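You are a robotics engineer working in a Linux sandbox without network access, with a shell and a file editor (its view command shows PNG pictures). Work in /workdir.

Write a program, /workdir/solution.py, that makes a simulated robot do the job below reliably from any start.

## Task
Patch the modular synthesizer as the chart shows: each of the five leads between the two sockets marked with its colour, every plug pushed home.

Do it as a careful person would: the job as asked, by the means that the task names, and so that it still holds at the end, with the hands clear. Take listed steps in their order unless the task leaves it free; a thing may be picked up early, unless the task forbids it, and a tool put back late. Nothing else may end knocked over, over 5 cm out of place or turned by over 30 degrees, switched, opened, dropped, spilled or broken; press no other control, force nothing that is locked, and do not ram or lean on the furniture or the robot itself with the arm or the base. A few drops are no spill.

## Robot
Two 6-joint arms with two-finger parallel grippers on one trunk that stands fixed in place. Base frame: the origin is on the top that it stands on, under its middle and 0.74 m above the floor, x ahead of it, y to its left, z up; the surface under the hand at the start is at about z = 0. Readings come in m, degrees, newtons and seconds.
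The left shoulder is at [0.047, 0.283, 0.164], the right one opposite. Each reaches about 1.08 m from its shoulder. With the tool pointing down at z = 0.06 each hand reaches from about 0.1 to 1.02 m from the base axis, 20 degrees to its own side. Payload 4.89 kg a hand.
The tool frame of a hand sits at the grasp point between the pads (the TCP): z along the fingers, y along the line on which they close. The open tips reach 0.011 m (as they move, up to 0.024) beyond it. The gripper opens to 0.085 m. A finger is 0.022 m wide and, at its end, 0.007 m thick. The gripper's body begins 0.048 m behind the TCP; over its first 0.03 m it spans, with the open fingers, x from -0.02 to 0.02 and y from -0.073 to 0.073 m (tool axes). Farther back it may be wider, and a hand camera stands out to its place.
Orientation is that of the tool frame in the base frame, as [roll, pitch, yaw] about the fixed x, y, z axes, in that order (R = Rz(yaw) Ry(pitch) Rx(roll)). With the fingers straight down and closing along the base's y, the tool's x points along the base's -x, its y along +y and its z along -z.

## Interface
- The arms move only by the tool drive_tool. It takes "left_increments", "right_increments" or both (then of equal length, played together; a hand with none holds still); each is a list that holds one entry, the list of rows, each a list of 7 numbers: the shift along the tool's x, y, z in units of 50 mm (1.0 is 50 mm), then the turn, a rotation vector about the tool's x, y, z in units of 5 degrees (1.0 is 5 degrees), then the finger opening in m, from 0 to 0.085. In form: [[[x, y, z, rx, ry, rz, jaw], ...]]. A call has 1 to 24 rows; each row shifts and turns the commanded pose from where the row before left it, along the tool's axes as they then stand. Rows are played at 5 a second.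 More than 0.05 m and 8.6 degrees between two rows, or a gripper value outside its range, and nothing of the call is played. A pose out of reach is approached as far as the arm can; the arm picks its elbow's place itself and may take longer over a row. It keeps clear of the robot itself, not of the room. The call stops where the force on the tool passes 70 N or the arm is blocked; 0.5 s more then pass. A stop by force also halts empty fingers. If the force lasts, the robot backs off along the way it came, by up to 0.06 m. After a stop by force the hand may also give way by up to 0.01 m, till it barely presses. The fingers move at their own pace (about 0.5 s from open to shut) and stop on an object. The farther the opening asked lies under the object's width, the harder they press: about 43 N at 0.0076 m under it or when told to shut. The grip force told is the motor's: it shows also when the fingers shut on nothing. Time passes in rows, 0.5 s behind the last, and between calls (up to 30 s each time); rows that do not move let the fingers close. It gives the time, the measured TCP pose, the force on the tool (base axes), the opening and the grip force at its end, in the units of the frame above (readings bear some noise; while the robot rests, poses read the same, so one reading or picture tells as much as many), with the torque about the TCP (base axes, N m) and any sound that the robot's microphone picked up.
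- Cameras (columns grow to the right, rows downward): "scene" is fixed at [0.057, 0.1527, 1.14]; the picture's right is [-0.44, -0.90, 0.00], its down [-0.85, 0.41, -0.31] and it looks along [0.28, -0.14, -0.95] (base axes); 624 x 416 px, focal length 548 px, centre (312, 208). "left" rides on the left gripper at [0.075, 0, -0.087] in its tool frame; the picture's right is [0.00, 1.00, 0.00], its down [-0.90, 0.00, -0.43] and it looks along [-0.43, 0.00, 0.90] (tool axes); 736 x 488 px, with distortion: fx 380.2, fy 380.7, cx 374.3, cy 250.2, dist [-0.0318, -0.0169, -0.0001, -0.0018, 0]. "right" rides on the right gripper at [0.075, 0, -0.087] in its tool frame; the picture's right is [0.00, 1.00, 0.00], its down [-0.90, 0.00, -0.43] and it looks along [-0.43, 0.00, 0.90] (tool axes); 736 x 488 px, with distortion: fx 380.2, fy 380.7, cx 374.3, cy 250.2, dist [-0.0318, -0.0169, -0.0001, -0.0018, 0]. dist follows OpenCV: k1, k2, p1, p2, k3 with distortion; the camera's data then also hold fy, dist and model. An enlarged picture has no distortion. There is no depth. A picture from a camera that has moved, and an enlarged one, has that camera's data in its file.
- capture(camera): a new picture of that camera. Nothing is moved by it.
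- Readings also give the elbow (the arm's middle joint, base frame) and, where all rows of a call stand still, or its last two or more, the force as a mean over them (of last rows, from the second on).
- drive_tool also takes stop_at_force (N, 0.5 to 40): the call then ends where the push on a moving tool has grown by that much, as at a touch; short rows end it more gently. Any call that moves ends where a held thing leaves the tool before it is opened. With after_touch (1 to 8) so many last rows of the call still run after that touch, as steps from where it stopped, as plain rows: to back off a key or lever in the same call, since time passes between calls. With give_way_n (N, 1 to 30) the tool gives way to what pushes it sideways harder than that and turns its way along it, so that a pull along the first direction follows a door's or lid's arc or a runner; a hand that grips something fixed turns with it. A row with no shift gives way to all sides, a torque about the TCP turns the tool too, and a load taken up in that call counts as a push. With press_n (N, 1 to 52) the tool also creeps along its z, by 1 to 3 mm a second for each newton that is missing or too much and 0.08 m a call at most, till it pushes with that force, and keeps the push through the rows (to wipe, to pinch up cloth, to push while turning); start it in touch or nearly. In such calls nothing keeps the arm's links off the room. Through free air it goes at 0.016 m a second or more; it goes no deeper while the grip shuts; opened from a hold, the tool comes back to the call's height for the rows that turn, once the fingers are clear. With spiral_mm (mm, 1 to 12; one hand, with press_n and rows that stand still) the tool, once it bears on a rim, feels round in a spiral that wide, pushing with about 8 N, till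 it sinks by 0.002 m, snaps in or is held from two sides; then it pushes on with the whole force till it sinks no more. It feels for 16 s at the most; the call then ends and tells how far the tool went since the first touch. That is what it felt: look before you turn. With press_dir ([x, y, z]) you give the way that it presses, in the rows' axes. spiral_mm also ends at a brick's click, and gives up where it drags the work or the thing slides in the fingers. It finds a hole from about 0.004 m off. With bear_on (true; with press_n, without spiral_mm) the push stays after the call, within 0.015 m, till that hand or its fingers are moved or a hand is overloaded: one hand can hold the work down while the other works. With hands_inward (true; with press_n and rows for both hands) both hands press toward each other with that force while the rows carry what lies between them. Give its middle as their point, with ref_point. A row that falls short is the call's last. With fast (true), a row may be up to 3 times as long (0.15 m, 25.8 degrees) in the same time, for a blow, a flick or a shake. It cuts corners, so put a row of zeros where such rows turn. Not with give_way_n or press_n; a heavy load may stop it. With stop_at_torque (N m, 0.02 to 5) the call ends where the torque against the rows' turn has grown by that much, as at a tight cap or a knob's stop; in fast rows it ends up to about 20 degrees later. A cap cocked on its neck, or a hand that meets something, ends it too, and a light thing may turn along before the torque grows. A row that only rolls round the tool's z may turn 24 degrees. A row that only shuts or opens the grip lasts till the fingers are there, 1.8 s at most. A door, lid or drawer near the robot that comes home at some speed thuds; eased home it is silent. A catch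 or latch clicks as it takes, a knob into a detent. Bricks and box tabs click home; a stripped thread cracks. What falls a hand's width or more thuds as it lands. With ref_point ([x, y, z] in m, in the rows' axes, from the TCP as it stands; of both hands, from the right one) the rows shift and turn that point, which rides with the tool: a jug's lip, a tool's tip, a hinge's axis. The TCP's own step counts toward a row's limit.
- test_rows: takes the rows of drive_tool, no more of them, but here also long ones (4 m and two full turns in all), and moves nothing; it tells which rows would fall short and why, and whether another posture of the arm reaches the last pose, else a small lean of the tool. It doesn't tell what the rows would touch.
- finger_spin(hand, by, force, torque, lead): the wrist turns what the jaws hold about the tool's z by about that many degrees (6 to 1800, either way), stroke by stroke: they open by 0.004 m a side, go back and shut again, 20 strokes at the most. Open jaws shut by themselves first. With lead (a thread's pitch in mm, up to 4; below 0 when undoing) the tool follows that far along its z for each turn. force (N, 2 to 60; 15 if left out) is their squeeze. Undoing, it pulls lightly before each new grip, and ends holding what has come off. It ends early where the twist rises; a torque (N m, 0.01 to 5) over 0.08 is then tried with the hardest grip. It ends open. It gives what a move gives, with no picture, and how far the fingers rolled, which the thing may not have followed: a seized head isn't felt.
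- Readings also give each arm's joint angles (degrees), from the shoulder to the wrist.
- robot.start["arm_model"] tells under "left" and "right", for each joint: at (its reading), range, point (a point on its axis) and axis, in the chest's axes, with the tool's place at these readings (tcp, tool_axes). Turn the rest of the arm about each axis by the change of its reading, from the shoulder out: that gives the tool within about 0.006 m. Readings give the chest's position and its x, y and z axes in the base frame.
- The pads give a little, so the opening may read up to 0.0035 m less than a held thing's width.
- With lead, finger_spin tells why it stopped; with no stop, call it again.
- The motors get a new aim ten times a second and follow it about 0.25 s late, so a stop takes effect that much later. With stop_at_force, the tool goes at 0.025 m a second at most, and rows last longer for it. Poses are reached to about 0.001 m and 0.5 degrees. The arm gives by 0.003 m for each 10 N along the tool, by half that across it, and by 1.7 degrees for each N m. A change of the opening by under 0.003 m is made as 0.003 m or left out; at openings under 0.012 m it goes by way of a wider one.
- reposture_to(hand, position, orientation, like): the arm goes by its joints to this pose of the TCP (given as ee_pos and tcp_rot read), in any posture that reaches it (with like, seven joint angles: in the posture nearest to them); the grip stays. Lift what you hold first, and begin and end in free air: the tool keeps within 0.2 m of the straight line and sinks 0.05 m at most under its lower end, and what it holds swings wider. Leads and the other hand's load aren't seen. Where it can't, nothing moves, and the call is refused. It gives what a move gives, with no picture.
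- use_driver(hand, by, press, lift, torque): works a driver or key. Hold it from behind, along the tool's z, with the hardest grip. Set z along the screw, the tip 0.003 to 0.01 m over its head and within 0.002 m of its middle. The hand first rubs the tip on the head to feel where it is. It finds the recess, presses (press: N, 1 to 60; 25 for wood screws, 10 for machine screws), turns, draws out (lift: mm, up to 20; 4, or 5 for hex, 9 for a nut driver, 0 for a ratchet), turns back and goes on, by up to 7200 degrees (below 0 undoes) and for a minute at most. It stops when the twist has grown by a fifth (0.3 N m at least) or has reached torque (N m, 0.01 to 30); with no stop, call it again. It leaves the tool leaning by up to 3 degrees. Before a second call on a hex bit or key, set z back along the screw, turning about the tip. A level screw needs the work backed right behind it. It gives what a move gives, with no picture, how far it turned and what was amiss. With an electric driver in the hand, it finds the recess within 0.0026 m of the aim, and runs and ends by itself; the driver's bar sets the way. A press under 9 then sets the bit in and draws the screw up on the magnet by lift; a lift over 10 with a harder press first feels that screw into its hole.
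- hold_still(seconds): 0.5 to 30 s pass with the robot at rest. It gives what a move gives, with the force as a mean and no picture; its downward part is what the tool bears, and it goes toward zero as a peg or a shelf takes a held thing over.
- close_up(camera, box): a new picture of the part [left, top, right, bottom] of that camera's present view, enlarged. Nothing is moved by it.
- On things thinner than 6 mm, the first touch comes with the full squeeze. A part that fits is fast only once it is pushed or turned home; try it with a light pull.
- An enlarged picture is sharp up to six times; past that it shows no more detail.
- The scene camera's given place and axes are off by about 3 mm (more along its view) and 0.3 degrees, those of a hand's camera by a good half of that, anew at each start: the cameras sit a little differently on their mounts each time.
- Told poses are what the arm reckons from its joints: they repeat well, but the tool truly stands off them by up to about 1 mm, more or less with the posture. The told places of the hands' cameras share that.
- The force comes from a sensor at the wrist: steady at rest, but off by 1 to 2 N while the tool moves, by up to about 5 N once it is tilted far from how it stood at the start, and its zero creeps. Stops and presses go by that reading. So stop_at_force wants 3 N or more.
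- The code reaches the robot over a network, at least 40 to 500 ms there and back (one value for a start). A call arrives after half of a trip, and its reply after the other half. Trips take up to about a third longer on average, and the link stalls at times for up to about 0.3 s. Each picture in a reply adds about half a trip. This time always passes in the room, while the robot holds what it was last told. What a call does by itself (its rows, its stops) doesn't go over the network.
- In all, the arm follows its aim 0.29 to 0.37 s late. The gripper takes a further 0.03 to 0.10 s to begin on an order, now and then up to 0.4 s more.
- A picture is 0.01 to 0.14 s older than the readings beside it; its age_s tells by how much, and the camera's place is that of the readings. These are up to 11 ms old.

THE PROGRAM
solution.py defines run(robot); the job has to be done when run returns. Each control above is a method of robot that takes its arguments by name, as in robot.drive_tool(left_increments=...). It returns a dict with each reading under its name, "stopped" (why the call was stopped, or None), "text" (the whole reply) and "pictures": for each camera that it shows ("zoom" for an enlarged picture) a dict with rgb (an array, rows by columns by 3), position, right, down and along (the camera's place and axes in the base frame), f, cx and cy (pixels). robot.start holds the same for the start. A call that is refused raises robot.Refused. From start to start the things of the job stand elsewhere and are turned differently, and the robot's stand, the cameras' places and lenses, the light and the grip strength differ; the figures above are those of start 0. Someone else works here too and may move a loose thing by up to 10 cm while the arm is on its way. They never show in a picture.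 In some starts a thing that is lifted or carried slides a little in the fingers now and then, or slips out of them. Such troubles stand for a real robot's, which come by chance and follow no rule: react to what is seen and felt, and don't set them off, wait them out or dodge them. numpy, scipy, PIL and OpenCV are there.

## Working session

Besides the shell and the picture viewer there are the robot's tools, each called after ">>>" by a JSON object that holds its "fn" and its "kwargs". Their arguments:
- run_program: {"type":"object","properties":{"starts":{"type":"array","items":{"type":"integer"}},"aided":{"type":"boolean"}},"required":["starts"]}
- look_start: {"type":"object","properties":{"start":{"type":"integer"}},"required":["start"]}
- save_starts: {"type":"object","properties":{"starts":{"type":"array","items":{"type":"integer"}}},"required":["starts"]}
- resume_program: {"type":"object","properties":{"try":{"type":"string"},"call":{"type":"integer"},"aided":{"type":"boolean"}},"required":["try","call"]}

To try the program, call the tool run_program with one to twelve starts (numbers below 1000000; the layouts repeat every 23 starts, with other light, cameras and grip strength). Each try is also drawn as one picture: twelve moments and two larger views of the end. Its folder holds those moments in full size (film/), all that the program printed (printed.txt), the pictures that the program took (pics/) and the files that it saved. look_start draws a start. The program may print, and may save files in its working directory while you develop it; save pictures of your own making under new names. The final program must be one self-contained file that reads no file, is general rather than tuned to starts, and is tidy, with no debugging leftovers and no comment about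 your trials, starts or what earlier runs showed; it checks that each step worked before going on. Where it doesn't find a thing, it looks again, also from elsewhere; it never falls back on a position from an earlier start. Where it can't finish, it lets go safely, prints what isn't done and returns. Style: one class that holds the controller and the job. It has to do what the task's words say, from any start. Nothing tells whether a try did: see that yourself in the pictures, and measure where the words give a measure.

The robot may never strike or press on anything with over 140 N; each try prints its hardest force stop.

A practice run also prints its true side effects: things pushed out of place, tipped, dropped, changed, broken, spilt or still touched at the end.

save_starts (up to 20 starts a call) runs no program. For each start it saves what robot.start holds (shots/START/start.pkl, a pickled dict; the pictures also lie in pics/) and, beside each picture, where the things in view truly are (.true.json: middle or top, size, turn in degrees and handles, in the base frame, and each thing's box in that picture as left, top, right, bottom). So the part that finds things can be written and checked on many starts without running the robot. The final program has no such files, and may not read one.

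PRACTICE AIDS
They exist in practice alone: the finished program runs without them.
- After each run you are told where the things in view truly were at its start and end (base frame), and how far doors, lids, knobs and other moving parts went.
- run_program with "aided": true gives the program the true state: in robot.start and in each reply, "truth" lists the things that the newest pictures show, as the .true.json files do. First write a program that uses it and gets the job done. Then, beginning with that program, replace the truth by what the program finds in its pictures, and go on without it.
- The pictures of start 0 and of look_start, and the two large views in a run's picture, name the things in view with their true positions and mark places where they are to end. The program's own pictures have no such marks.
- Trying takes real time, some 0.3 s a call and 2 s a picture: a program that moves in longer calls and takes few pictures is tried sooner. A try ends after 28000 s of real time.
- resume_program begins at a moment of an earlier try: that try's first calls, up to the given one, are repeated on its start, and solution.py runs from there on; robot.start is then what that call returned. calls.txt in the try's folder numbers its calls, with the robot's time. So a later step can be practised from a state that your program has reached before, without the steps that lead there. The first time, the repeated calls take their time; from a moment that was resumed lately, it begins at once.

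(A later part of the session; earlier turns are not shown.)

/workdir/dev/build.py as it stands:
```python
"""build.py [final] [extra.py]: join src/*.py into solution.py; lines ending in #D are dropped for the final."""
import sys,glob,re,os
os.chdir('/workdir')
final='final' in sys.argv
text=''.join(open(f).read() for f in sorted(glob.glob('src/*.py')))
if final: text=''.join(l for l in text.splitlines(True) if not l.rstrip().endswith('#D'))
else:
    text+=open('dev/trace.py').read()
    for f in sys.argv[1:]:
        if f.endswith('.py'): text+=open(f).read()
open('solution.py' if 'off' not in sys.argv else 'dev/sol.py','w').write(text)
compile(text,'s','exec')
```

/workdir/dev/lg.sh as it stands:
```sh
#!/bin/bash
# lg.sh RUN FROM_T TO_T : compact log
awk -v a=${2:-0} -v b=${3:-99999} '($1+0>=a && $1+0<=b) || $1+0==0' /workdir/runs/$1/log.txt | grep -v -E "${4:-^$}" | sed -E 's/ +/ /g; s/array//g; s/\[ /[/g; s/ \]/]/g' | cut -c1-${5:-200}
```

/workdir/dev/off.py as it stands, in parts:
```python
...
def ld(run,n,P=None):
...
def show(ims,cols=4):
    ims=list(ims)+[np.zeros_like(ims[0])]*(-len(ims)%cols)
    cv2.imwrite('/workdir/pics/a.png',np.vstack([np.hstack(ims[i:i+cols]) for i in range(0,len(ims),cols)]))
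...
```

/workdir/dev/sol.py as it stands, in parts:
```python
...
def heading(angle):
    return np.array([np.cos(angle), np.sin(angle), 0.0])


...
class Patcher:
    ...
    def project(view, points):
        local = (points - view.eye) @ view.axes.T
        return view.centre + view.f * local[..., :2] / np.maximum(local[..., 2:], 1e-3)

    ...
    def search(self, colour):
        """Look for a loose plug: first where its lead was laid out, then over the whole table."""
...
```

```bash
cd /workdir; dev/lg.sh 038_start94 669 1066 'cand|snap|slide|probe|jaw|order' 150 | grep -v '  at ' | grep -v ' at ' | cut -c1-170| tail -32;  dev/lg.sh 038_start94 1035 1066 'cand' 170; ls runs/038_start94/s*.jpg | tr '\n' ' ' | sed 's#runs/038_start94/##g'
```

```text
 669.7 SETBACK no free way was found
 669.7 PUT DOWN right
 718.9 choices [(0.99, 'left', ([370., -300., 15.])), (-0.81, 'right', ([370., -300., 15.]))]
 736.4 choices [(-0.2, 'right', ([360., -298., 0.]))]
 736.4 PICK right green [360.24 -298.08 0.04] [0.06 -0.8 -0.6]
 746.8 grip 0.691 0.030 [0. 0. 1.] [-0.04 0.45 -0.89]
 749.9 still (0.96, 25, ([-0.28, 1.53, 1.38]))
 755.0 down [-0.39 0.55 1.06]
 774.9 meeting 0.792
 774.9 HANDOVER right [300.61 -249.52 230.11] [0. -0.85 -0.53]
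 783.9 seen (1.0, 22, ([2.84, 0.8 , 0.1]), ([0. , -0. , -0.01]))
 819.3 INSERT left green 1 [387.27 -162.49 59.67] [-0.87 0.5 0.]
 823.4 hold [(0.76, 12, 6, ([-0.1, 0.3, -0.1])), (0.82, 13, 6, ([-0.4, 0.3, 0.8])), (0.71, 11, 6, ([0.2, 0.4, -0.9]))]
 883.2 pushed 10:0 11:1 13:6 16:5 19:6 20:10 20:15 21:20 26:15 27:20 28:26 R 28:-1 28:6 28:14 28:20 28:27 29:33 R 30:-0 30:6 30:13 30:20 30:26 31:33 3
 889.7 hold [(0.88, 13, 6, ([0.5, 0.3, -0.5])), (0.88, 14, 6, ([0.3, 0.2, -0.1])), (0.88, 13, 6, ([0.8, 0.3, -0.9]))]
 895.5 STOP stopped in row 7 (left hand): the force on the tool changed by as much as was asked; the commanded pose now lies on the row's line, as far
 906.6 STOP stopped in row 7 (left hand): the force on the tool changed by as much as was asked; the commanded pose now lies on the row's line, as far
 917.6 STOP stopped in row 7 (left hand): the force on the tool changed by as much as was asked; the commanded pose now lies on the row's line, as far
 928.8 STOP stopped in row 8 (left hand): the force on the tool changed by as much as was asked; the commanded pose now lies on the row's line, as far
 940.4 STOP stopped in row 7 (left hand): the force on the tool changed by as much as was asked; the commanded pose now lies on the row's line, as far
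 952.4 STOP stopped in row 7 (left hand): the force on the tool changed by as much as was asked; the commanded pose now lies on the row's line, as far
 963.7 STOP stopped in row 7 (left hand): the force on the tool changed by as much as was asked; the commanded pose now lies on the row's line, as far
 974.9 STOP stopped in row 8 (left hand): the force on the tool changed by as much as was asked; the commanded pose now lies on the row's line, as far
 986.6 STOP stopped in row 7 (left hand): the force on the tool changed by as much as was asked; the commanded pose now lies on the row's line, as far
 998.1 STOP stopped in row 7 (left hand): the force on the tool changed by as much as was asked; the commanded pose now lies on the row's line, as far
1009.5 STOP stopped in row 7 (left hand): the force on the tool changed by as much as was asked; the commanded pose now lies on the row's line, as far
1021.5 STOP stopped in row 7 (left hand): the force on the tool changed by as much as was asked; the commanded pose now lies on the row's line, as far
1040.7 SWEEP 0.013 [-1.2 -0.9 0.9]
1047.3 STOP stopped in row 7 (left hand): the force on the tool changed by as much as was asked; the commanded pose now lies on the row's line, as far
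1059.7 pushed 9:0 12:1 12:7 12:15 12:22 12:29 12:36 12:43 B 26.200
1064.7 SETBACK a plug has slipped from the fingers
1040.7 SWEEP 0.013 [-1.2 -0.9 0.9]
1043.4 at left [394.43 -166.14 130.32] err [0.3 -0.1 0.1] 0.100 F [-1.1 -0.7 1.] w 0.014 j [46. 43. 60. 76. 82. -166.] D 111
1043.4 snap v056_l
1047.3 STOP stopped in row 7 (left hand): the force on the tool changed by as much as was asked; the commanded pose now lies on the row's line, as far along as the tool g
1047.3 slide [-0.37 -0.01 -5.88] [-0.3 -0.1 1.2]
1048.4 slide [-0.42 -0. -5.83] [-2.8 2.2 4.]
1049.5 slide [-2.12 0.41 -9.15] [-1.9 0. 1.2]
1059.7 STOP stopped in row 2 (left hand): the force on the tool passed its limit at 75 N (the readings are from after the stop); the commanded pose is now the measured on
1059.7 pushed 9:0 12:1 12:7 12:15 12:22 12:29 12:36 12:43 B 26.200
1064.7 SETBACK a plug has slipped from the fingers
s0187.jpg s0426.jpg s0428.jpg s0595.jpg s0620.jpg s0669.jpg s1064.jpg s1082.jpg s1100.jpg s1251.jpg s1548.jpg s1815.jpg s2026.jpg s2327.jpg s2331.jpg s2540.jpg s2730.jpg 
```

```bash
cd /workdir; grep -E 'pushed|INSERT|snap' runs/038_start94/log.txt | awk '($1+0>400 && $1+0<430)|| ($1+0>815 && $1+0<1066) || ($1+0>1800 && $1+0<2030)' | sed -E 's/ +/ /g' | cut -c1-260; dev/lg.sh 038_start94 883 1040 'cand|STOP| at ' 170 | head -60 | tr '\n' ';' | sed 's/ slide//g'; cat > dev/crop.py <<'E'
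import sys
from off import *
run=sys.argv[1]; ims=[]
for arg in sys.argv[2:]:
    n,i=map(int,arg.split(':'))
    P,v=ld(run,n); s=P.sockets[i]
    c=P.project(v,s); z=2; half=90; o=np.round(c-[half,half*.6])
    M=np.array([[z,0,-o[0]*z],[0,z,-o[1]*z]],float)
    im=cv2.warpAffine(np.clip(v.rgb[...,::-1],0,255).astype(np.uint8),M,(2*half*z,2*half*z),flags=cv2.INTER_CUBIC)
    for a in np.arange(0,6.28,.3): cv2.circle(im,tuple(int(x) for x in M@[*P.project(v,s+.009*heading(a)),1]),1,(255,255,0),-1)
    cv2.putText(im,str(n),(5,20),0,.6,(0,255,255),2)
    ims.append(im)
show(ims,min(4,len(ims)))
E
```

```text
 411.5 INSERT right green 1 [ 387.27 -162.49 59.67] [ 0.64 -0.77 0. ]
 415.4 snap v036_r
 819.3 INSERT left green 1 [ 387.27 -162.49 59.67] [-0.87 0.5 0. ]
 823.4 snap v054_l
 883.2 pushed 10:0 11:1 13:6 16:5 19:6 20:10 20:15 21:20 26:15 27:20 28:26 R 28:-1 28:6 28:14 28:20 28:27 29:33 R 30:-0 30:6 30:13 30:20 30:26 31:33 31:36 32:43 R 32:-0 32:8 32:13 32:21 32:28 33:31 33.100
 889.7 snap v055_l
1043.4 snap v056_l
1059.7 pushed 9:0 12:1 12:7 12:15 12:22 12:29 12:36 12:43 B 26.200
1804.6 snap v097_l
1821.4 snap v098_l
1823.9 snap v099_l
1827.7 snap v100_l
1829.8 snap v101_l
1835.0 snap v102_l
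1863.6 snap v103_r
1865.9 snap v104_r
1908.0 INSERT right yellow 4 [387.13 -88.52 59.67] [0.71 0.71 0. ]
1912.1 snap v105_r
1948.6 snap v106_r
1959.2 snap v107_r
1978.4 snap v108_r
1989.3 snap v109_r
2012.4 snap v110_r
 883.2 pushed 10:0 11:1 13:6 16:5 19:6 20:10 20:15 21:20 26:15 27:20 28:26 R 28:-1 28:6 28:14 28:20 28:27 29:33 R 30:-0 30:6 30:13 30:20 30:26 31:33 31:36 32:43 R 32:-0 3; 889.7 snap v055_l; 889.7 hold [(0.88, 13, 6, ([0.5, 0.3, -0.5])), (0.88, 14, 6, ([0.3, 0.2, -0.1])), (0.88, 13, 6, ([0.8, 0.3, -0.9]))]; 891.7 probe 1.300 0.000; 895.5 [0.17 -0.33 -5.55] [-0.2 0. 1.]; 896.6 [0.07 -0.33 -5.55] [-0.4 0.5 2.9]; 897.6 [0.07 -0.27 -5.54] [-1.4 1. 8.]; 898.7 [0.12 -0.44 -5.57] [0.2 0.3 9.7]; 899.8 [0.12 -0.34 -5.57] [-0.6 0.8 14.1]; 902.7 probe 3.300 0.000; 906.6 [0.41 -0.05 -5.23] [-0.2 -0.2 1.3]; 907.7 [0.41 -0.05 -5.23] [-0.3 0.1 3.4]; 908.7 [0.41 -0.09 -5.22] [-1.2 0.9 8.2]; 909.8 [0.41 -0.09 -5.22] [-1.5 1.5 10.5]; 910.9 [0.51 -0. -5.24] [-0.9 0.8 14.8]; 913.9 probe -0.700 0.000; 917.6 [0.63 -0.06 -5.75] [-0.3 0. 1.1]; 918.7 [0.63 -0.06 -5.75] [-0.8 0.3 3.]; 919.8 [0.53 -0. -5.74] [-1.5 1.3 7.8]; 920.9 [0.57 -0.17 -5.76] [-0.5 0.4 9.4]; 922.0 [0.57 -0.07 -5.76] [-0.9 0.9 14.1]; 925.0 probe 5.300 0.000; 928.8 [0.01 0.51 -5.02] [-0.5 0.4 0.9]; 929.9 [-0.09 0.57 -5.01] [-0.7 0.6 3.1]; 931.0 [0.01 0.47 -5.01] [-1.6 1.3 7.9]; 932.0 [-0.04 0.45 -5.03] [-0.7 0.4 10.1]; 933.1 [-0.08 0.53 -5.03] [0.5 2.2 15.]; 936.3 probe 2.300 1.500; 940.4 [0.05 0.72 -5.42] [-0.1 -0.2 1.2]; 941.6 [0.05 0.72 -5.42] [-0.5 0.3 3.2]; 942.7 [0.05 0.68 -5.41] [-1.6 1. 8.1]; 943.8 [0.09 0.61 -5.44] [-0.2 0. 9.9]; 944.9 [0.09 0.61 -5.44] [-0.6 0.4 14.7]; 948.0 probe 2.300 -1.500; 952.4 [0.09 -0.46 -5.37] [0. -0.1 1.]; 953.5 [0.09 -0.46 -5.37] [-0.4 0.3 3.2]; 954.5 [0.09 -0.46 -5.37] [-0.9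 1. 7.8]; 955.6 [0.14 -0.48 -5.39] [-0.1 0.2 9.8]; 956.7 [0.14 -0.48 -5.39] [-0.3 0.5 14.4]; 959.7 probe 7.300 0.000; 963.7 [0.14 -0.59 -5.37] [-0.6 0.5 0.9]; 964.7 [0.14 -0.59 -5.37] [-0.7 0.7 3.2]; 965.8 [0.2 -0.54 -5.36] [-1.6 1.4 8.3]; 966.8 [0.15 -0.54 -5.38] [-0.8 0.6 10.3]; 967.9 [0.25 -0.54 -5.38] [-0.9 0.8 14.9]; 971.0 probe 0.300 1.500; 974.9 [-0.83 -0.06 -5.52] [0.2 -0.3 0.8]; 976.0 [-0.83 -0.16 -5.52] [-0.2 -0.1 3.1]; 977.0 [-0.83 -0.1 -5.51] [-1.2 0.6 7.8]; 978.1 [-0.83 -0.1 -5.51] [-1.5 1.4 10.3]; 979.4 [-0.79 -0.22 -5.52] [-1. 0.8 14.3]; 982.5 probe 0.300 -1.500; 986.6 [0.07 0.63 -5.63] [0.7 -1. 1.7]; 987.7 [0.07 0.63 -5.63] [0.1 -0.6 3.7]; 988.8 [-0.03 0.59 -5.62] [-0.8 0.3 8.4]; 989.8 [0.07 0.59 -5.62] [-1.3 0.7 10.7]; 990.9 [0.07 0.49 -5.62] [-2.1 1.9 15.4]; 994.1 probe -2.700 0.000; 998.1 [-0.59 0.87 -6.38] [0.1 -0.3 0.9]; 999.2 [-0.53 0.97 -6.37] [-0.3 0.2 3.];
```

```bash
cd /workdir; dev/py dev/crop.py 038_start94 36:1 54:1 55:1 56:1 105:4 106:4 108:4 110:4;  dev/lg.sh 038_start94 1908 2030 'cand|STOP| at |snap' 170 | tr '\n' ';' | sed 's/ slide//g'; dev/lg.sh 038_start94 815 835 'cand|STOP|snap' 170
```

```text
1908.0 INSERT right yellow 4 [387.13 -88.52 59.67] [0.71 0.71 0.];1912.1 hold [(0.83, 14, 6, ([0.1, 0.3, 0.5])), (0.83, 14, 6, ([-0.2, 0.3, 0.9])), (0.83, 14, 6, ([0.4, 0.3, 0.2]))];1914.2 probe 1.300 0.000;1917.2 [-0.03 -0.02 1.27] [0. -0.7 0.3];1918.2 [0.15 0.16 1.38] [0.2 -0.8 3.];1919.3 [0.15 0.16 1.38] [-1. -1.4 7.7];1920.3 [0.18 0.18 1.3] [0.6 -0.4 9.7];1921.4 [0.11 0.22 1.39] [-1.6 -2.4 15.1];1924.3 probe 3.300 0.000;1927.4 [0.09 0.26 1.34] [0. 0.4 1.5];1928.5 [0.07 0.18 1.34] [-0.5 -0.4 4.];1929.5 [0.15 0.26 1.35] [-1.5 -0.6 9.];1930.7 [0.07 0.34 1.35] [-2. -1. 11.2];1931.7 [0.19 0.26 1.28] [-1.4 0.9 15.6];1934.7 probe -0.700 0.000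;1938.6 [0.26 -0.11 -8.24] [-0.3 -0.6 3.2];1945.8 SWEEP 0.013 [-0.3 0.5 1.3];1951.6 [-0.04 -0.07 0.85] [1.1 0.7 0.9];1952.7 [0.06 -0.07 0.85] [0.4 0.6 3.2];1953.8 [0.06 0.03 0.85] [-0.6 -0.3 7.7];1954.9 [0.06 0.03 0.75] [-1.2 -0.4 10.6];1956.0 [0.53 0.42 0.76] [-0.9 0.1 15.1];1959.2 hold [(0.94, 14, 6, ([0.3, -0.1, -0.5])), (0.88, 13, 6, ([-0. , -0.1, -0.2])), (0.82, 13, 6, ([0.6, 0.2, -0.9]))];1961.3 probe 1.300 0.000;1964.5 [0.41 0.24 0.87] [1.6 -0.3 0.3];1965.6 [0.59 0.42 0.78] [1.8 -0.4 2.7];1966.7 [1.83 0.36 -0.2] [2.7 1.4 3.5];1967.7 [2.53 1.36 -2.7] [2.4 2.1 1.2];1968.8 [2.26 1.36 -4.92] [-0.3 1.7 0.5];1969.9 [2.33 1.22 -6.83] [0.3 0.2 -0.4];1971.0 [2.31 1.24 -7.33] [-0.1 -0.6 1.2];1975.7 SWEEP 0.013 [-0.9 1. 1.];1981.8 [-0.08 -0.55 1.19] [0.3 0.2 0.8];1982.9 [-0.08 -0.55 1.19] [-0.2 0.1 2.9];1983.9 [-0.08 -0.45 1.19] [-0.9 -0.2 7.7];1985.0 [-0.08 -0.45 1.09] [-1.6 -0.9 10.4];1986.1 [0.06 -0.41 1.11] [-1.2 0.2 14.2];1989.3 hold [(0.76, 12, 6, ([0.3, 0.2, 0.2])), (0.72, 12, 6, ([0.1, 0.1, 1.])), (0.76, 12, 6, ([0.6, 0.3, -0.5]))];1991.5 probe 1.300 0.000;1994.8 [0.27 0.67 0.27] [-0.1 -0.7 0.2];1995.9 [0.35 0.85 0.18] [0.2 -0.4 3.1];1997.0 [0.39 0.89 0.2] [1.1 1.5 5.5];1998.1 [1.29 1.29 -1.] [1.3 0.7 8.3];1999.2 [1.97 1.31 -4.7] [2.3 2.2 1.6];2000.2 [1.93 1.07 -6.72] [1.5 0.5 0.9];2001.3 [1.83 1.57 -8.12] [0.1 0.1 2.6];2009.6 SWEEP 0.013 [-0.9 1.1 -0.1];2015.4 [0.17 -0.33 0.77] [-0.7 -0.1 -0.1];2016.5 [0.17 -0.33 0.77] [-0.6 -0.2 2.2];2017.6 [0.27 -0.33 0.77] [-1.7 -1.1 7.4];2018.7 [0.27 -0.23 0.77] [-2.1 -1.1 9.7];2019.8 [0.24 -0.32 0.79] [0.5 -1.1 13.6];2026.3 SETBACK the yellow plug did not go home;2026.3 PUT DOWN right; 819.3 at left [390.53 -163.74 226.32] err [0.63 0.27 0.64] 0.497 F [-0.8 0. 0.6] w 0.014 j [47. 32. 64. 82. 86. -163.] D 53
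 819.3 INSERT left green 1 [387.27 -162.49 59.67] [-0.87 0.5 0.]
 823.4 at left [390.23 -163.64 145.52] err [0.33 0.37 -0.16] 0.438 F [-0.7 -0.3 0.4] w 0.014 j [48. 34. 72. 92. 86. -163.] D 108
 823.4 hold [(0.76, 12, 6, ([-0.1, 0.3, -0.1])), (0.82, 13, 6, ([-0.4, 0.3, 0.8])), (0.71, 11, 6, ([0.2, 0.4, -0.9]))]
 825.4 at left [390.93 -165.04 136.52] err [0.18 -0.54 0.29] 0.385 F [-0.7 0. 1.3] w 0.014 j [47. 36. 71. 92. 85. -164.] D 111
 825.4 probe 1.300 0.000
 829.6 slide [-1.55 0.38 -10.1] [-2.4 0.6 0.6]
```

View /workdir/pics/a.png

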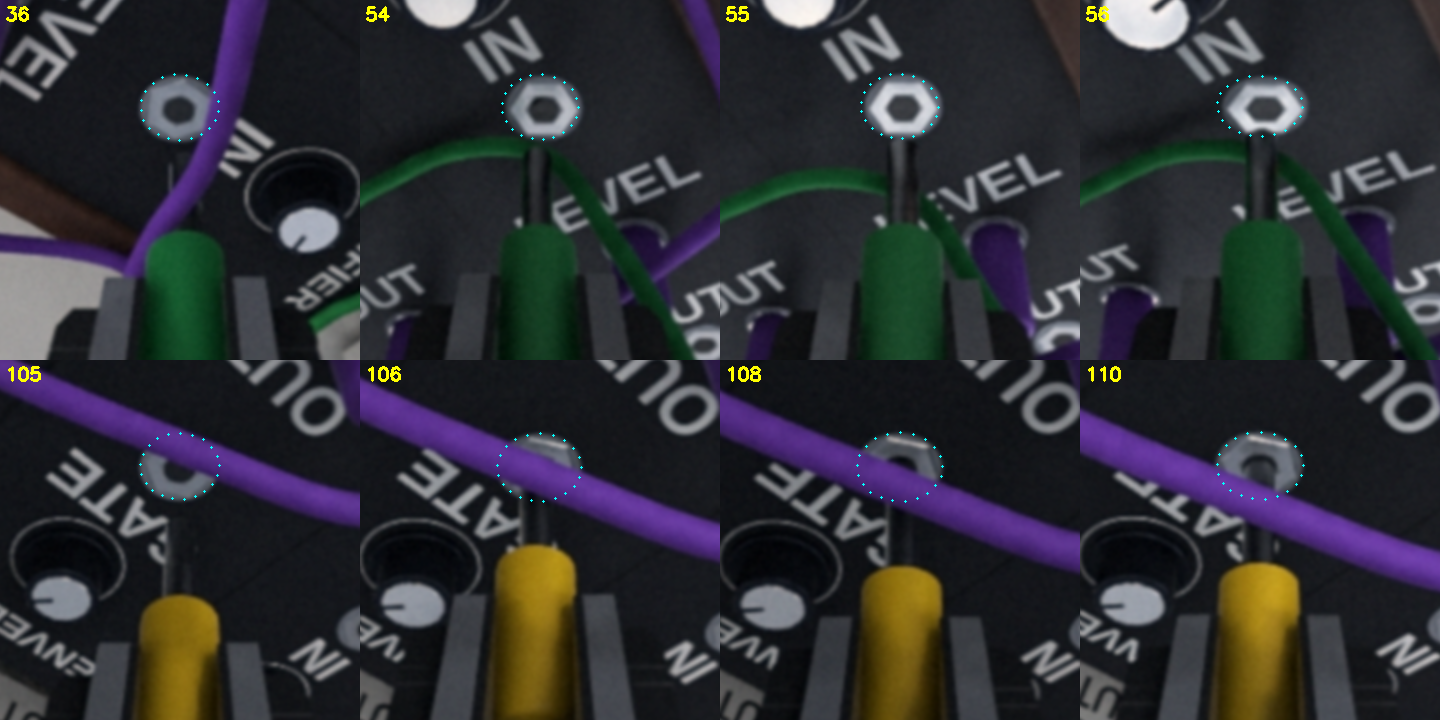

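```bash
cd /workdir; dev/py dev/resume.py 038_start94 54 '
_drive=Patcher.drive
def drive(p,rows,**o):
    r=_drive(p,rows,**o); t=p.reply["text"]
    p.log("   call",np.round(np.sum(rows["left"],axis=0)[:3]*50,1) if "left" in rows else "",p.jaw["left"],(p.state("left").place-p.sockets[1])*1000,p.force("left"),p.reply["left_moment"],p.width("left"),[l for l in t.splitlines() if "sound" in l.lower() or "snap" in l or "heard" in l])
    return r
Patcher.drive=drive
tr=p.trails[1]
p.check_hold("left")
p.enter("left",1,tr)
p.log("snapped",p.push_home("left",1))
p.snap("left"); p.filled[1]="green"
p.release("left",1,tr); p.snap("left")'
```

```text
350 823.6 s capture
```

>>> {"fn": "resume_program", "kwargs": {"try": "runs/038_start94", "call": 350}}

```text
start 94: the program ran to its end; ended at 900 s after 60 calls; force stops 0; side effects: none; picture: runs/039_start94/film.png
truly, at the start (base frame, m): yellow patch lead middle [0.405, 0.419, 0.003]; yellow patch plug middle [0.419, 0.29, 0.007], turned 168.0 degrees; blue patch lead middle [0.233, -0.415, 0.003]; blue patch plug middle [0.211, -0.287, 0.007], turned -141.0 degrees; green patch lead middle [0.553, 0.382, 0.003]; green patch plug middle [0.526, 0.255, 0.007], turned 127.0 degrees; green patch plug middle [0.574, 0.254, 0.007], turned 145.0 degrees; purple patch lead middle [0.523, -0.445, 0.003]; purple patch plug middle [0.432, -0.352, 0.007], turned 11.0 degrees; purple patch plug middle [0.472, -0.325, 0.007], turned 16.0 degrees; patch chart middle [0.628, -0.029, 0.133], turned -87.0 degrees
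truly, at the end (base frame, m): red patch lead middle [0.27, 0.351, 0.003]; red patch plug middle [0.204, 0.239, 0.007], turned 13.0 degrees; red patch plug middle [0.249, 0.223, 0.007], turned 148.0 degrees; yellow patch lead middle [0.405, 0.419, 0.003]; yellow patch plug middle [0.371, 0.294, 0.007], turned 15.0 degrees; yellow patch plug middle [0.419, 0.29, 0.007], turned 168.0 degrees; blue patch lead middle [0.233, -0.415, 0.003]; blue patch plug middle [0.166, -0.304, 0.007], turned 11.0 degrees; blue patch plug middle [0.211, -0.287, 0.007], turned -141.0 degrees; green patch lead middle [0.36, -0.112, 0.103]; green patch plug middle [0.287, -0.015, 0.066], turned -156.0 degrees; green patch plug middle [0.387, -0.163, 0.07], turned -75.0 degrees; purple patch lead middle [0.361, -0.182, 0.101]; purple patch plug middle [0.337, -0.163, 0.066], turned 85.0 degrees; purple patch plug middle [0.337, -0.089, 0.066], turned 9.0 degrees; patch chart middle [0.628, -0.029, 0.133], turned -87.0 degrees
{0: 'purple', 3: 'purple', 5: 'green', 1: 'green'}
```

```bash
cd /workdir; dev/lg.sh 039_start94 0 9999 'cand|STOP| at ' 150; dev/py dev/crop.py 039_start94 55:1 56:1 57:1 58:1
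```

```text
 823.4 snap v055_l
 823.4 hold [(0.82, 13, 6, ([-0.1, 0.4, 0.])), (0.82, 13, 6, ([-0.4, 0.4, 0.8])), (0.82, 13, 6, ([0.2, 0.4, -0.8]))]
 825.4 call [3.2 0.5 9.5] 0.000 [3.36 -2.74 76.65] [-1. -0.2 1.] [0.02, -0.19, -0.03] 0.014 []
 825.4 probe 1.300 0.000
 826.9 call [1.4 -0.8 6.6] 0.000 [4.06 -1.94 68.55] [-1.3 0. 1.3] [-0.02, -0.23, -0.03] 0.014 []
 828.7 call [2.9 0.2 11.8] 0.000 [3.16 -1.64 63.25] [-1.4 -0.8 0.6] [0.09, -0.12, -0.03] 0.014 []
 828.7 slide [-0.23 0.2 -2.63] [-0.4 -0.6 -0.4]
 829.6 call [0.4 -0. 1.4] 0.000 [2.86 -1.64 62.75] [-2. -0.8 2.4] [0.08, -0.06, -0.04] 0.014 []
 829.6 slide [-0.59 0.1 -3.13] [-1. -0.6 1.4]
 830.5 call [0.3 0.3 1.5] 0.000 [2.66 -1.84 60.75] [-2.9 -0.2 1.9] [-0.01, -0.08, -0.03] 0.014 []
 830.5 slide [-0.89 -0.04 -5.12] [-1.9 0. 0.9]
 831.4 call [-0. 0.3 1.6] 0.000 [2.36 -1.74 58.55] [-1.8 -0.7 0.9] [0.06, -0.13, -0.03] 0.014 []
 831.4 slide [-1.09 0. -7.33] [-0.8 -0.5 -0.1]
 832.5 call [0.9 -0. 2.9] 0.000 [2.26 -1.64 55.65] [-1.2 -0.9 1.6] [0.04, -0.18, -0.03] 0.014 []
 833.6 call [0.9 -0. 2.9] 0.000 [2.36 -1.74 54.25] [-1.4 -0.5 4.9] [0.09, -0.13, -0.06] 0.014 []
 834.7 call [0.9 -0. 2.9] 0.000 [2.36 -1.74 53.05] [-2.3 0.8 8.6] [0.07, -0.12, -0.04] 0.014 []
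 835.8 call [0.7 -0.2 2.9] 0.000 [2.26 -1.64 49.25] [-1.7 0.7 6.4] [0.04, -0.07, -0.01] 0.014 []
 836.9 call [0.9 -0. 2.9] 0.000 [2.16 -1.84 47.95] [-2.5 1.5 9.7] [0.06, -0.08, -0.02] 0.014 []
 838.0 call [0.6 -0.2 2.9] 0.000 [2.06 -1.54 46.75] [-1.7 0.6 13.4] [0.04, -0.12, -0.03] 0.014 []
 839.1 call [0.8 -0. 2.9] 0.000 [2.06 -1.54 46.15] [-4.8 3.8 19.3] [0.11, -0.09, -0.02] 0.014 []
 840.2 call [0.2 -0.4 3.1] 0.000 [1.86 -1.54 43.05] [-4.4 -0.4 18.1] [0.03, -0.15, -0.02] 0.014 []
 841.3 call [0.5 0.1 3.] 0.000 [1.76 -1.64 39.75] [-2.9 1.5 17.1] [0.08, -0.13, -0.02] 0.014 []
 842.4 call [0.5 -0.2 3.] 0.000 [1.86 -1.44 38.85] [-1.7 0.2 22.5] [0.11, -0.11, -0.03] 0.014 []
 843.5 call [0.8 -0. 2.9] 0.000 [1.86 -1.44 38.55] [-2.8 1.5 27.2] [0.1, -0.12, -0.04] 0.014 []
 844.6 call [-2.4 -0.2 -7.] 0.000 [1.86 -1.24 38.55] [-1.4 -3.4 11.4] [-0.07, -0.21, -0.01] 0.014 []
 846.1 call [0. 0. 0.] 0.019 [1.86 -1.24 38.45] [-1.1 -0.6 0.9] [0.04, -0.2, -0.04] 0.019 []
 846.1 jaw left 0.019 0.019 0.000 [-1.1 -0.6 0.9]
 847.0 call [-1. 0. -3.3] 0.019 [0.46 0.16 37.65] [-0.6 -0.4 1.] [0.01, -0.13, -0.01] 0.019 []
 848.2 call [0. 0. 0.] 0.000 [0.36 -0.14 37.75] [-1.3 -1.7 1.] [0.06, -0.12, -0.03] 0.014 []
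 848.2 jaw left 0.000 0.014 32.500 [-1.3 -1.7 1.]
 849.3 call [0.9 -0. 2.9] 0.000 [0.46 -0.04 37.75] [-4. -1.6 8.] [0.01, -0.11, -0.01] 0.014 []
 850.4 call [0.7 0.3 2.9] 0.000 [0.46 -0.14 37.75] [-3.5 1.6 14.6] [0.14, 0.01, -0.01] 0.014 []
 851.5 call [0.5 -0.2 3.] 0.000 [0.46 -0.04 37.75] [-4.4 -0.4 21.9] [0.13, 0.06, -0.04] 0.014 []
 852.6 call [0.5 0.1 3.] 0.000 [0.36 -0.14 37.55] [-4.2 2.3 28.3] [0.19, 0.02, -0.02] 0.014 []
 853.7 call [0.3 -0.2 3.] 0.000 [0.26 -0.24 36.75] [-3.6 1.7 34.1] [0.23, 0.04, -0.04] 0.014 []
 855.0 call [-3.1 -0.1 -8.8] 0.000 [0.06 -0.04 36.75] [0.4 -2.7 12.2] [0.02, -0.16, -0.03] 0.014 []
 856.9 call [0. 0. 0.] 0.019 [0.06 0.06 37.35] [-0.6 -0.9 0.9] [0.08, -0.15, -0.04] 0.019 []
 856.9 jaw left 0.019 0.019 0.100 [-0.6 -0.9 0.9]
 858.0 call [-1.3 0. -4.4] 0.019 [-1.44 1.06 35.45] [-0.1 -0.7 0.6] [0.04, -0.1, -0.03] 0.019 []
 859.1 call [0. 0. 0.] 0.000 [-1.64 0.76 35.75] [-2.3 -3.3 1.1] [0.08, -0.11, -0.04] 0.014 []
 859.1 jaw left 0.000 0.014 32.600 [-2.3 -3.3 1.1]
 860.2 call [1. 0.3 2.8] 0.000 [-1.64 0.76 35.75] [-2.2 0.3 7.8] [0.11, -0.13, -0.02] 0.014 []
 861.3 call [0.9 -0. 2.9] 0.000 [-1.64 0.66 35.75] [-3.3 1.6 15.1] [0.23, 0.02, -0.04] 0.014 []
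 862.4 call [0.5 -0.2 3.] 0.000 [-1.64 0.66 35.75] [-6.6 1.3 22.6] [0.28, 0.02, -0.05] 0.014 []
 863.5 call [0.1 0.1 3.1] 0.000 [-1.64 0.66 35.45] [-4.1 2.9 28.3] [0.28, 0.03, -0.04] 0.014 []
 864.6 call [0.3 -0.3 3.] 0.000 [-1.64 0.76 35.15] [-6.5 2.3 32.8] [0.2, 0.07, -0.03] 0.014 []
 865.7 call [0. -0.1 3.1] 0.000 [-1.34 0.56 33.85] [-4.6 2.2 38.8] [0.27, -0.06, -0.04] 0.014 []
 866.8 call [0.3 -0.2 3.] 0.000 [-1.24 0.66 33.75] [-5.4 0.1 44.5] [0.18, -0.09, -0.03] 0.014 []
 868.3 call [-3.9 0.3 -11.6] 0.000 [-1.34 0.76 33.85] [2.2 -4.2 13.4] [-0.06, -0.27, -0.03] 0.014 []
 870.3 call [0. 0. 0.] 0.019 [-1.64 0.56 34.95] [-0.4 -1.1 0.4] [0.12, -0.09, -0.04] 0.019 []
 870.3 jaw left 0.019 0.019 0.200 [-0.4 -1.1 0.4]
 871.4 call [-1.9 0.1 -6.7] 0.019 [-3.74 2.76 34.05] [0.1 -1.4 0.1] [0.14, -0.07, -0.05] 0.019 []
 872.5 call [0. 0. 0.] 0.000 [-3.94 2.26 34.35] [-1.4 -3. 1.5] [0.07, -0.13, -0.04] 0.014 []
 872.5 jaw left 0.000 0.014 32.900 [-1.4 -3. 1.5]
 873.6 call [1.1 0.2 2.8] 0.000 [-3.94 2.26 34.35] [-2.4 -0.3 8.3] [0.1, -0.04, -0.05] 0.014 []
 874.7 call [0.8 -0. 2.9] 0.000 [-3.94 2.36 34.25] [-4.2 1.3 16.] [0.19, 0.03, -0.07] 0.014 []
 875.8 call [0.4 -0.1 3.] 0.000 [-3.94 2.36 34.25] [-7.4 1.2 22.5] [0.18, -0.02, -0.06] 0.014 []
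 876.9 call [0. 0.1 3.1] 0.000 [-4.04 2.46 33.85] [-4.5 2. 28.6] [0.21, 0.0, -0.05] 0.014 []
 878.0 call [0.3 -0.2 3.] 0.000 [-4.24 2.66 33.25] [-3.4 1.3 32.6] [0.15, 0.0, -0.03] 0.014 []
 879.1 call [0.5 -0.2 3.] 0.000 [-4.24 2.56 32.75] [-4.8 2.8 40.2] [0.15, -0.02, -0.04] 0.014 []
 879.1 pushed 7:0 10:1 12:4 13:8 17:6 18:9 19:12 20:18 23:17 26:16 27:22 27:26 R 28:0 28:7 28:14 28:21 28:27 29:33 R 30:0 30:7 30:14 30:22 30:27 31:32
 880.4 call [-3.7 -0.1 -10.4] 0.000 [-4.44 2.76 32.75] [2.5 -5.2 11.9] [-0.1, -0.23, -0.05] 0.014 []
 880.4 snapped False
 880.4 snap v056_l
 882.5 call [0. 0. 0.] 0.028 [-4.14 2.76 33.75] [0.2 -0.2 0.3] [0.08, -0.1, -0.03] 0.028 []
 882.5 jaw left 0.028 0.028 0.200 [0.2 -0.2 0.3]
 885.0 call [-9.5 0.4 -33.7] 0.028 [-5.54 4.06 61.95] [0.7 -1.2 -1.2] [0.14, -0.07, -0.03] 0.028 []
 885.0 snap v057_l
 885.0 standing 1 (0.78, 17, 6, ([-0.66, -0.98, 1.79]))
 886.9 call [10.8 0. -34.4] 0.028 [-1.44 2.36 68.55] [-0.2 -0.4 -2.1] [0.07, -0.2, -0.04] 0.028 []
 886.9 SNAG [-0.2 -0.4 -2.1] [385.83 -160.14 128.22]
 889.3 call [33.3 0. 11.1] 0.028 [23.76 -12.54 49.25] [-1.2 -0.5 1.4] [0.02, -0.22, -0.05] 0.028 []
 890.4 call [0. 0. 0.] 0.050 [23.66 -12.54 49.25] [-1. -0.4 1.2] [0.02, -0.19, -0.04] 0.051 []
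 890.4 jaw left 0.050 0.051 0.100 [-1. -0.4 1.2]
 893.5 call [-25. 0.3 -37.2] 0.050 [11.36 -6.04 91.95] [-0.5 -0.4 0.8] [0.05, -0.12, -0.05] 0.051 []
 900.2 call [-42.1 0.3 -144.] 0.050 [11.86 -5.24 241.75] [-0.8 -0.3 0.6] [0.02, -0.14, -0.05] 0.051 []
 900.2 snap v058_l
```

View /workdir/pics/a.png

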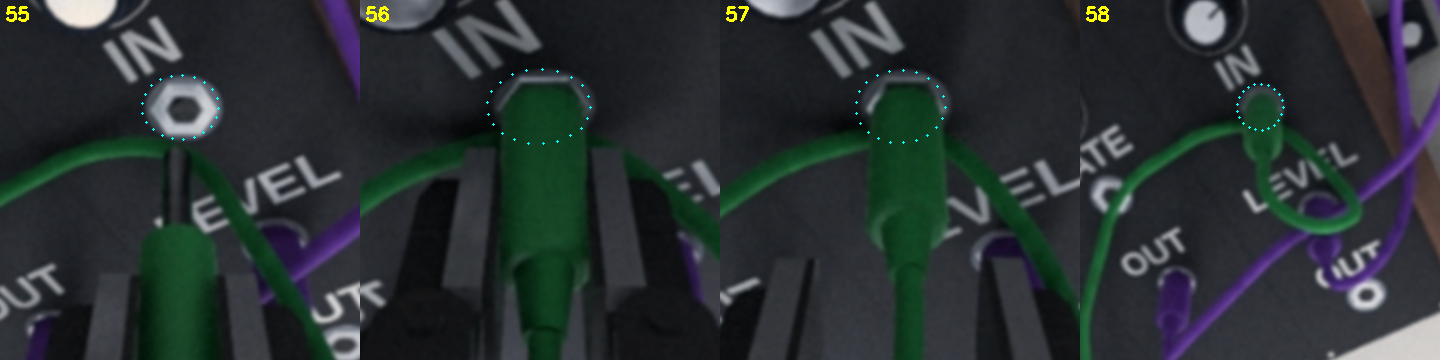

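```bash
cd /workdir; cat > /tmp/a.py <<'E'
import glob,re,collections,numpy as np
rows=[]
for f in glob.glob('runs/0[23][0-9]_start*/log.txt'):
    if not re.search(r'/(022|025|030|038)_',f): continue
    for l in open(f):
        if ' pushed ' in l:
            toks=l.split()[2:-1]
            pts=[(int(a),int(b)) for a,b in (re.match(r'(-?\d+):(-?\d+)',t).groups() for t in toks if ':' in t)]
            ok='*' in l
            first=next((i for i,t in enumerate(toks) if '*' in t),len(toks))
            pre=[int(re.match(r'(-?\d+):(-?\d+)',t).group(2)) for t in toks[:first] if ':' in t]
            rows.append((f.split('/')[1],ok,toks.count('R'),max([b for a,b in pts if a<=14],default=0),max(pre,default=0),' '.join(toks),l.split()[-1]))
print(len(rows),sum(r[1] for r in rows),collections.Counter((r[1],r[2]) for r in rows))
print('shallow max',sorted(r[3] for r in rows if r[1])[-15:])
print('max before snap',np.percentile([r[4] for r in rows if r[1]],[10,50,90,97,99,100]))
for r in rows:
    if (r[1] and (r[2]>=2 or r[4]>30)) or (not r[1] and 'start70' not in r[0]): print(r[0],r[5][:250],r[6])
E
python3 /tmp/a.py
```

```text
477 463 Counter({(True, 0): 456, (False, 3): 11, (True, 1): 5, (True, 2): 2, (False, 0): 2, (False, 2): 1})
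shallow max [12, 12, 13, 15, 16, 18, 19, 20, 20, 21, 24, 25, 26, 31, 32]
max before snap [10.   15.   21.   23.   25.38 38.  ]
038_start92 8:0 10:2 13:2 15:3 17:7 19:9 22:9 24:12 24:19 25:25 R 27:-2 27:6 27:14 28:21 28:26 29:33 R 29:-3 29:8 29:13 29:20 30:28 30:34 32:39 34:41 R 30:-2 30:6 30:14 31:22 31:26 32:36 32:40 35:41 41.800
038_start92 9:0 10:6 10:14 10:22 10:30 13:32 16:32 R 16:-1 19:4 23:3 25:6 27:10 30:9 33:9 R 24:-2 24:6 26:8* 27:15* 28:24* 39.100
038_start94 10:0 11:1 13:6 16:5 19:6 20:10 20:15 21:20 26:15 27:20 28:26 R 28:-1 28:6 28:14 28:20 28:27 29:33 R 30:-0 30:6 30:13 30:20 30:26 31:33 31:36 32:43 R 32:-0 32:8 32:13 32:21 32:28 33:31 33.100
038_start94 9:0 12:1 12:7 12:15 12:22 12:29 12:36 12:43 B 26.200
022_start24 8:0 8:8 11:11 15:7 18:4 23:10 24:-3 25:-1 26:-2 28:6 28:-1 30:31 R 20:3 21:13 21:25 21:35 R 20:-3 21:10 21:22 21:32 21:42 R 20:-2 20:13 21:23 21:30 21:41 21:49 34.000
022_start24 9:0 11:1 14:2 17:3 19:6 21:9 23:8 25:10 26:16 27:22 28:29 R 26:-1 27:16 27:23 28:30 29:36 R 27:0 28:18 28:26 29:31 30:38 36:28 36:36 39:3* 33.600
022_start25 8:0 8:6 9:15 9:23 10:31 19:13 22:13 25:12 28:12 30:16* 30:24* 44.500
038_start103 24:0 24:9 24:17 24:25 R 24:0 24:12 24:22 24:28 27:30 29:32 31:34 R 27:-1 27:10 27:18 27:26 28:30 31:30 34:29 R 27:-1 27:7 27:15 28:23 28:30 31:30 34:28 36.600
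022_start31 8:0 9:6 11:10 15:-1 18:-7 19:17 21:-5 21:-2 25:-8 26:22 27:2 30:-14 30:0 32:-7 33:-2 33:22 33:0 33:2 33:10 33:26 R 32:-4 33:5 33:12 33:15 33:41 R 33:-4 33:7 33:19 33:15 33:16 33:-2 33:7 33:15 33:11 33:36 33:-3 39.200
038_start102 8:0 8:6 10:10 10:16 B 40.600
030_start75 23:0 23:7 23:14 23:23 23:27 R 23:0 23:15 23:22 24:29 25:32 27:36 R 29:3 29:9 29:16 29:23 30:29 31:33 32:36 33:40 R 31:-0 31:6 31:11 31:20 32:24 33:29 34:32 43.400
030_start75 25:0 26:7 26:14 26:21 26:26 R 27:-0 27:7 27:16 28:20 28:27 29:32 30:36 R 30:-0 30:6 30:12 30:20 31:26 32:30 32:34 33:39 R 31:-0 31:6 31:13 31:20 31:24 33:29 34:34 43.300
```

```bash
cd /workdir; grep -E 'standing 9 |INSPECT|SEIZE' runs/038_start103/log.txt | sed -E 's/ +/ /g; s/array//' | cut -c1-120; grep -E 'standing 11 |INSPECT|SEIZE' runs/030_start75/log.txt | sed -E 's/ +/ /g; s/array//' | cut -c1-120; grep -o 'yellow patch plug middle \[[^]]*\]' runs/030_start75/*.txt | head -2; grep -B14 -A12 '10:16 B' runs/038_start102/log.txt | grep -v '  at ' | sed -E 's/ +/ /g; s/array//g' | cut -c1-190;  grep -B12 '25:25 R 27:-2' runs/038_start92/log.txt | grep -E 'INSERT|snap'; grep -A40 '25:25 R 27:-2' runs/038_start92/log.txt | grep -E 'snap|SWEEP|probe'
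```

```text
 813.2 standing 9 (1.0, 26, 6, ([-0.11, -0.01, -0.39]))
1439.3 standing 9 (1.0, 11, 0, ([-0.43, -0.47, -0.96]))
1468.5 standing 9 (0.89, 16, 4, ([0.31, 0.41, 4.1 ]))
1470.9 standing 9 (0.85, 16, 4, ([0.24, 0.04, 2.31]))
1509.1 INSPECT [] {9: 0.00} 10
1509.1 SEIZE red 9
1604.9 standing 9 (0.88, 15, 6, ([-0.08, -0.05, 0.32]))
1639.2 standing 9 (1.0, 12, 0, ([-0.56, -0.62, -1.37]))
1668.5 standing 9 (0.85, 16, 0, ([-0.32, 0.31, 2.79]))
1670.9 standing 9 (0.91, 20, 4, ([-0.84, -0.09, -0.36]))
1683.4 INSPECT [] {} 10
1194.2 SEIZE yellow 4
2168.2 standing 11 (0.74, 19, 6, ([0.72, 0.69, 3. ]))
2197.5 standing 11 (0.69, 15, 6, ([-0.03, 0.17, -0.53]))
2226.2 standing 11 (0.91, 20, 6, ([-0.29, 0.33, 3.38]))
2229.6 standing 11 (0.78, 17, 6, ([-1.02, -0.15, 4.51]))
2235.8 standing 11 (0.86, 19, 6, ([-0.19, 0.97, 7.14]))
2235.8 INSPECT [] {11: 0.00} 10
2235.8 SEIZE yellow 11
2303.0 standing 11 (0.73, 16, 6, ([0.1 , 0.37, 1.56]))
2332.2 standing 11 (0.65, 14, 6, ([-0.33, -0.12, -0.36]))
2361.0 standing 11 (0.82, 18, 6, ([-0.49, 0.08, 2. ]))
2364.3 standing 11 (0.69, 15, 6, ([ 0.03, 0.13, -0.05]))
2370.5 standing 11 (0.78, 17, 6, ([-0.4 , 0.6 , 4.27]))
2376.6 standing 11 (0.73, 16, 6, ([ 0.1 , 0.18, -0.95]))
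2380.1 standing 11 (0.82, 18, 6, ([-0.41, 0.02, 2.86]))
2380.1 INSPECT [] {11: 0.00} 10
2380.1 SEIZE yellow 11
2446.6 standing 11 (0.69, 15, 6, ([0.07, 0.22, 1.38]))
2475.8 standing 11 (0.60, 13, 6, ([-0.12, -0.08, -0.03]))
2504.5 standing 11 (0.82, 18, 6, ([-0.38, 0.09, 1.98]))
2504.5 INSPECT [] {} 10
 525.8 slide [ 0.31 -0.22 0.98] [-1.1 0.9 8.1]
 526.9 slide [ 0.36 -0.25 0.99] [ 0.8 1.1 10.3]
 528.0 slide [ 0.45 -0.4 0.98] [-1.4 2. 15.5]
 531.1 probe 3.300 0.000
 534.3 STOP stopped in row 5 (left hand): the force on the tool changed by as much as was asked; the commanded pose now lies on the row's line, as far along as the tool got
 534.3 slide [ 0.13 -0.28 0.37] [ 0.7 -1. 0.9]
 535.4 slide [ 0. -0.17 0.46] [ 0.5 -0.2 3.1]
 537.6 slide [-0.01 -1.2 -0.32] [-0.4 -1.4 5.9]
 538.7 slide [ 0.62 -2.31 -2.41] [ 0.7 -2.4 1.6]
 539.8 slide [ 0.56 -2.09 -5.33] [ 0.5 -0.7 0.9]
 541.0 slide [ 0.3 -1.77 -6.54] [ 0.7 -0.1 0.8]
 542.1 slide [ 0.64 -2.05 -7.93] [0.5 0.2 1.8]
 547.5 STOP stopped in row 2 (left hand): the force on the tool changed by as much as was asked; the commanded pose now lies on the row's line, as far along as the tool got
 547.5 pushed 8:0 8:6 10:10 10:16 B 40.600
 552.7 snap v046_l
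 552.7 hold [(0.73, 10, 6, ([-0.5, -0.4, -1.6])), (0.73, 10, 6, ([-0.3, -0.4, -2.5]))]
 554.8 probe 1.300 0.000
 558.8 slide [-0.04 -0.11 -8.33] [-0.7 0.5 2.8]
 562.5 STOP stopped in row 7 (left hand): the force on the tool changed by as much as was asked; the commanded pose now lies on the row's line, as far along as the tool got
 562.5 SWEEP 0.013 [0.1 0.2 0.4]
 565.2 snap v047_l
 569.0 slide [-0.23 -0.01 -8.13] [0.5 0.4 3.8]
 582.3 pushed 8:0 11:1 14:0 15:4 17:9 20:8 23:7 26:8 27:11* 27:19* 27:27* 40.500
1575.0 snap v089_r
1577.8 probe 1.300 0.000
1591.5 probe 3.300 0.000
1603.4 probe -0.700 0.000
1616.5 probe 5.300 0.000
1629.3 SWEEP 0.013 [-0.8  1.  -1.3]
1632.5 snap v090_r
1686.4 snap v091_r
```

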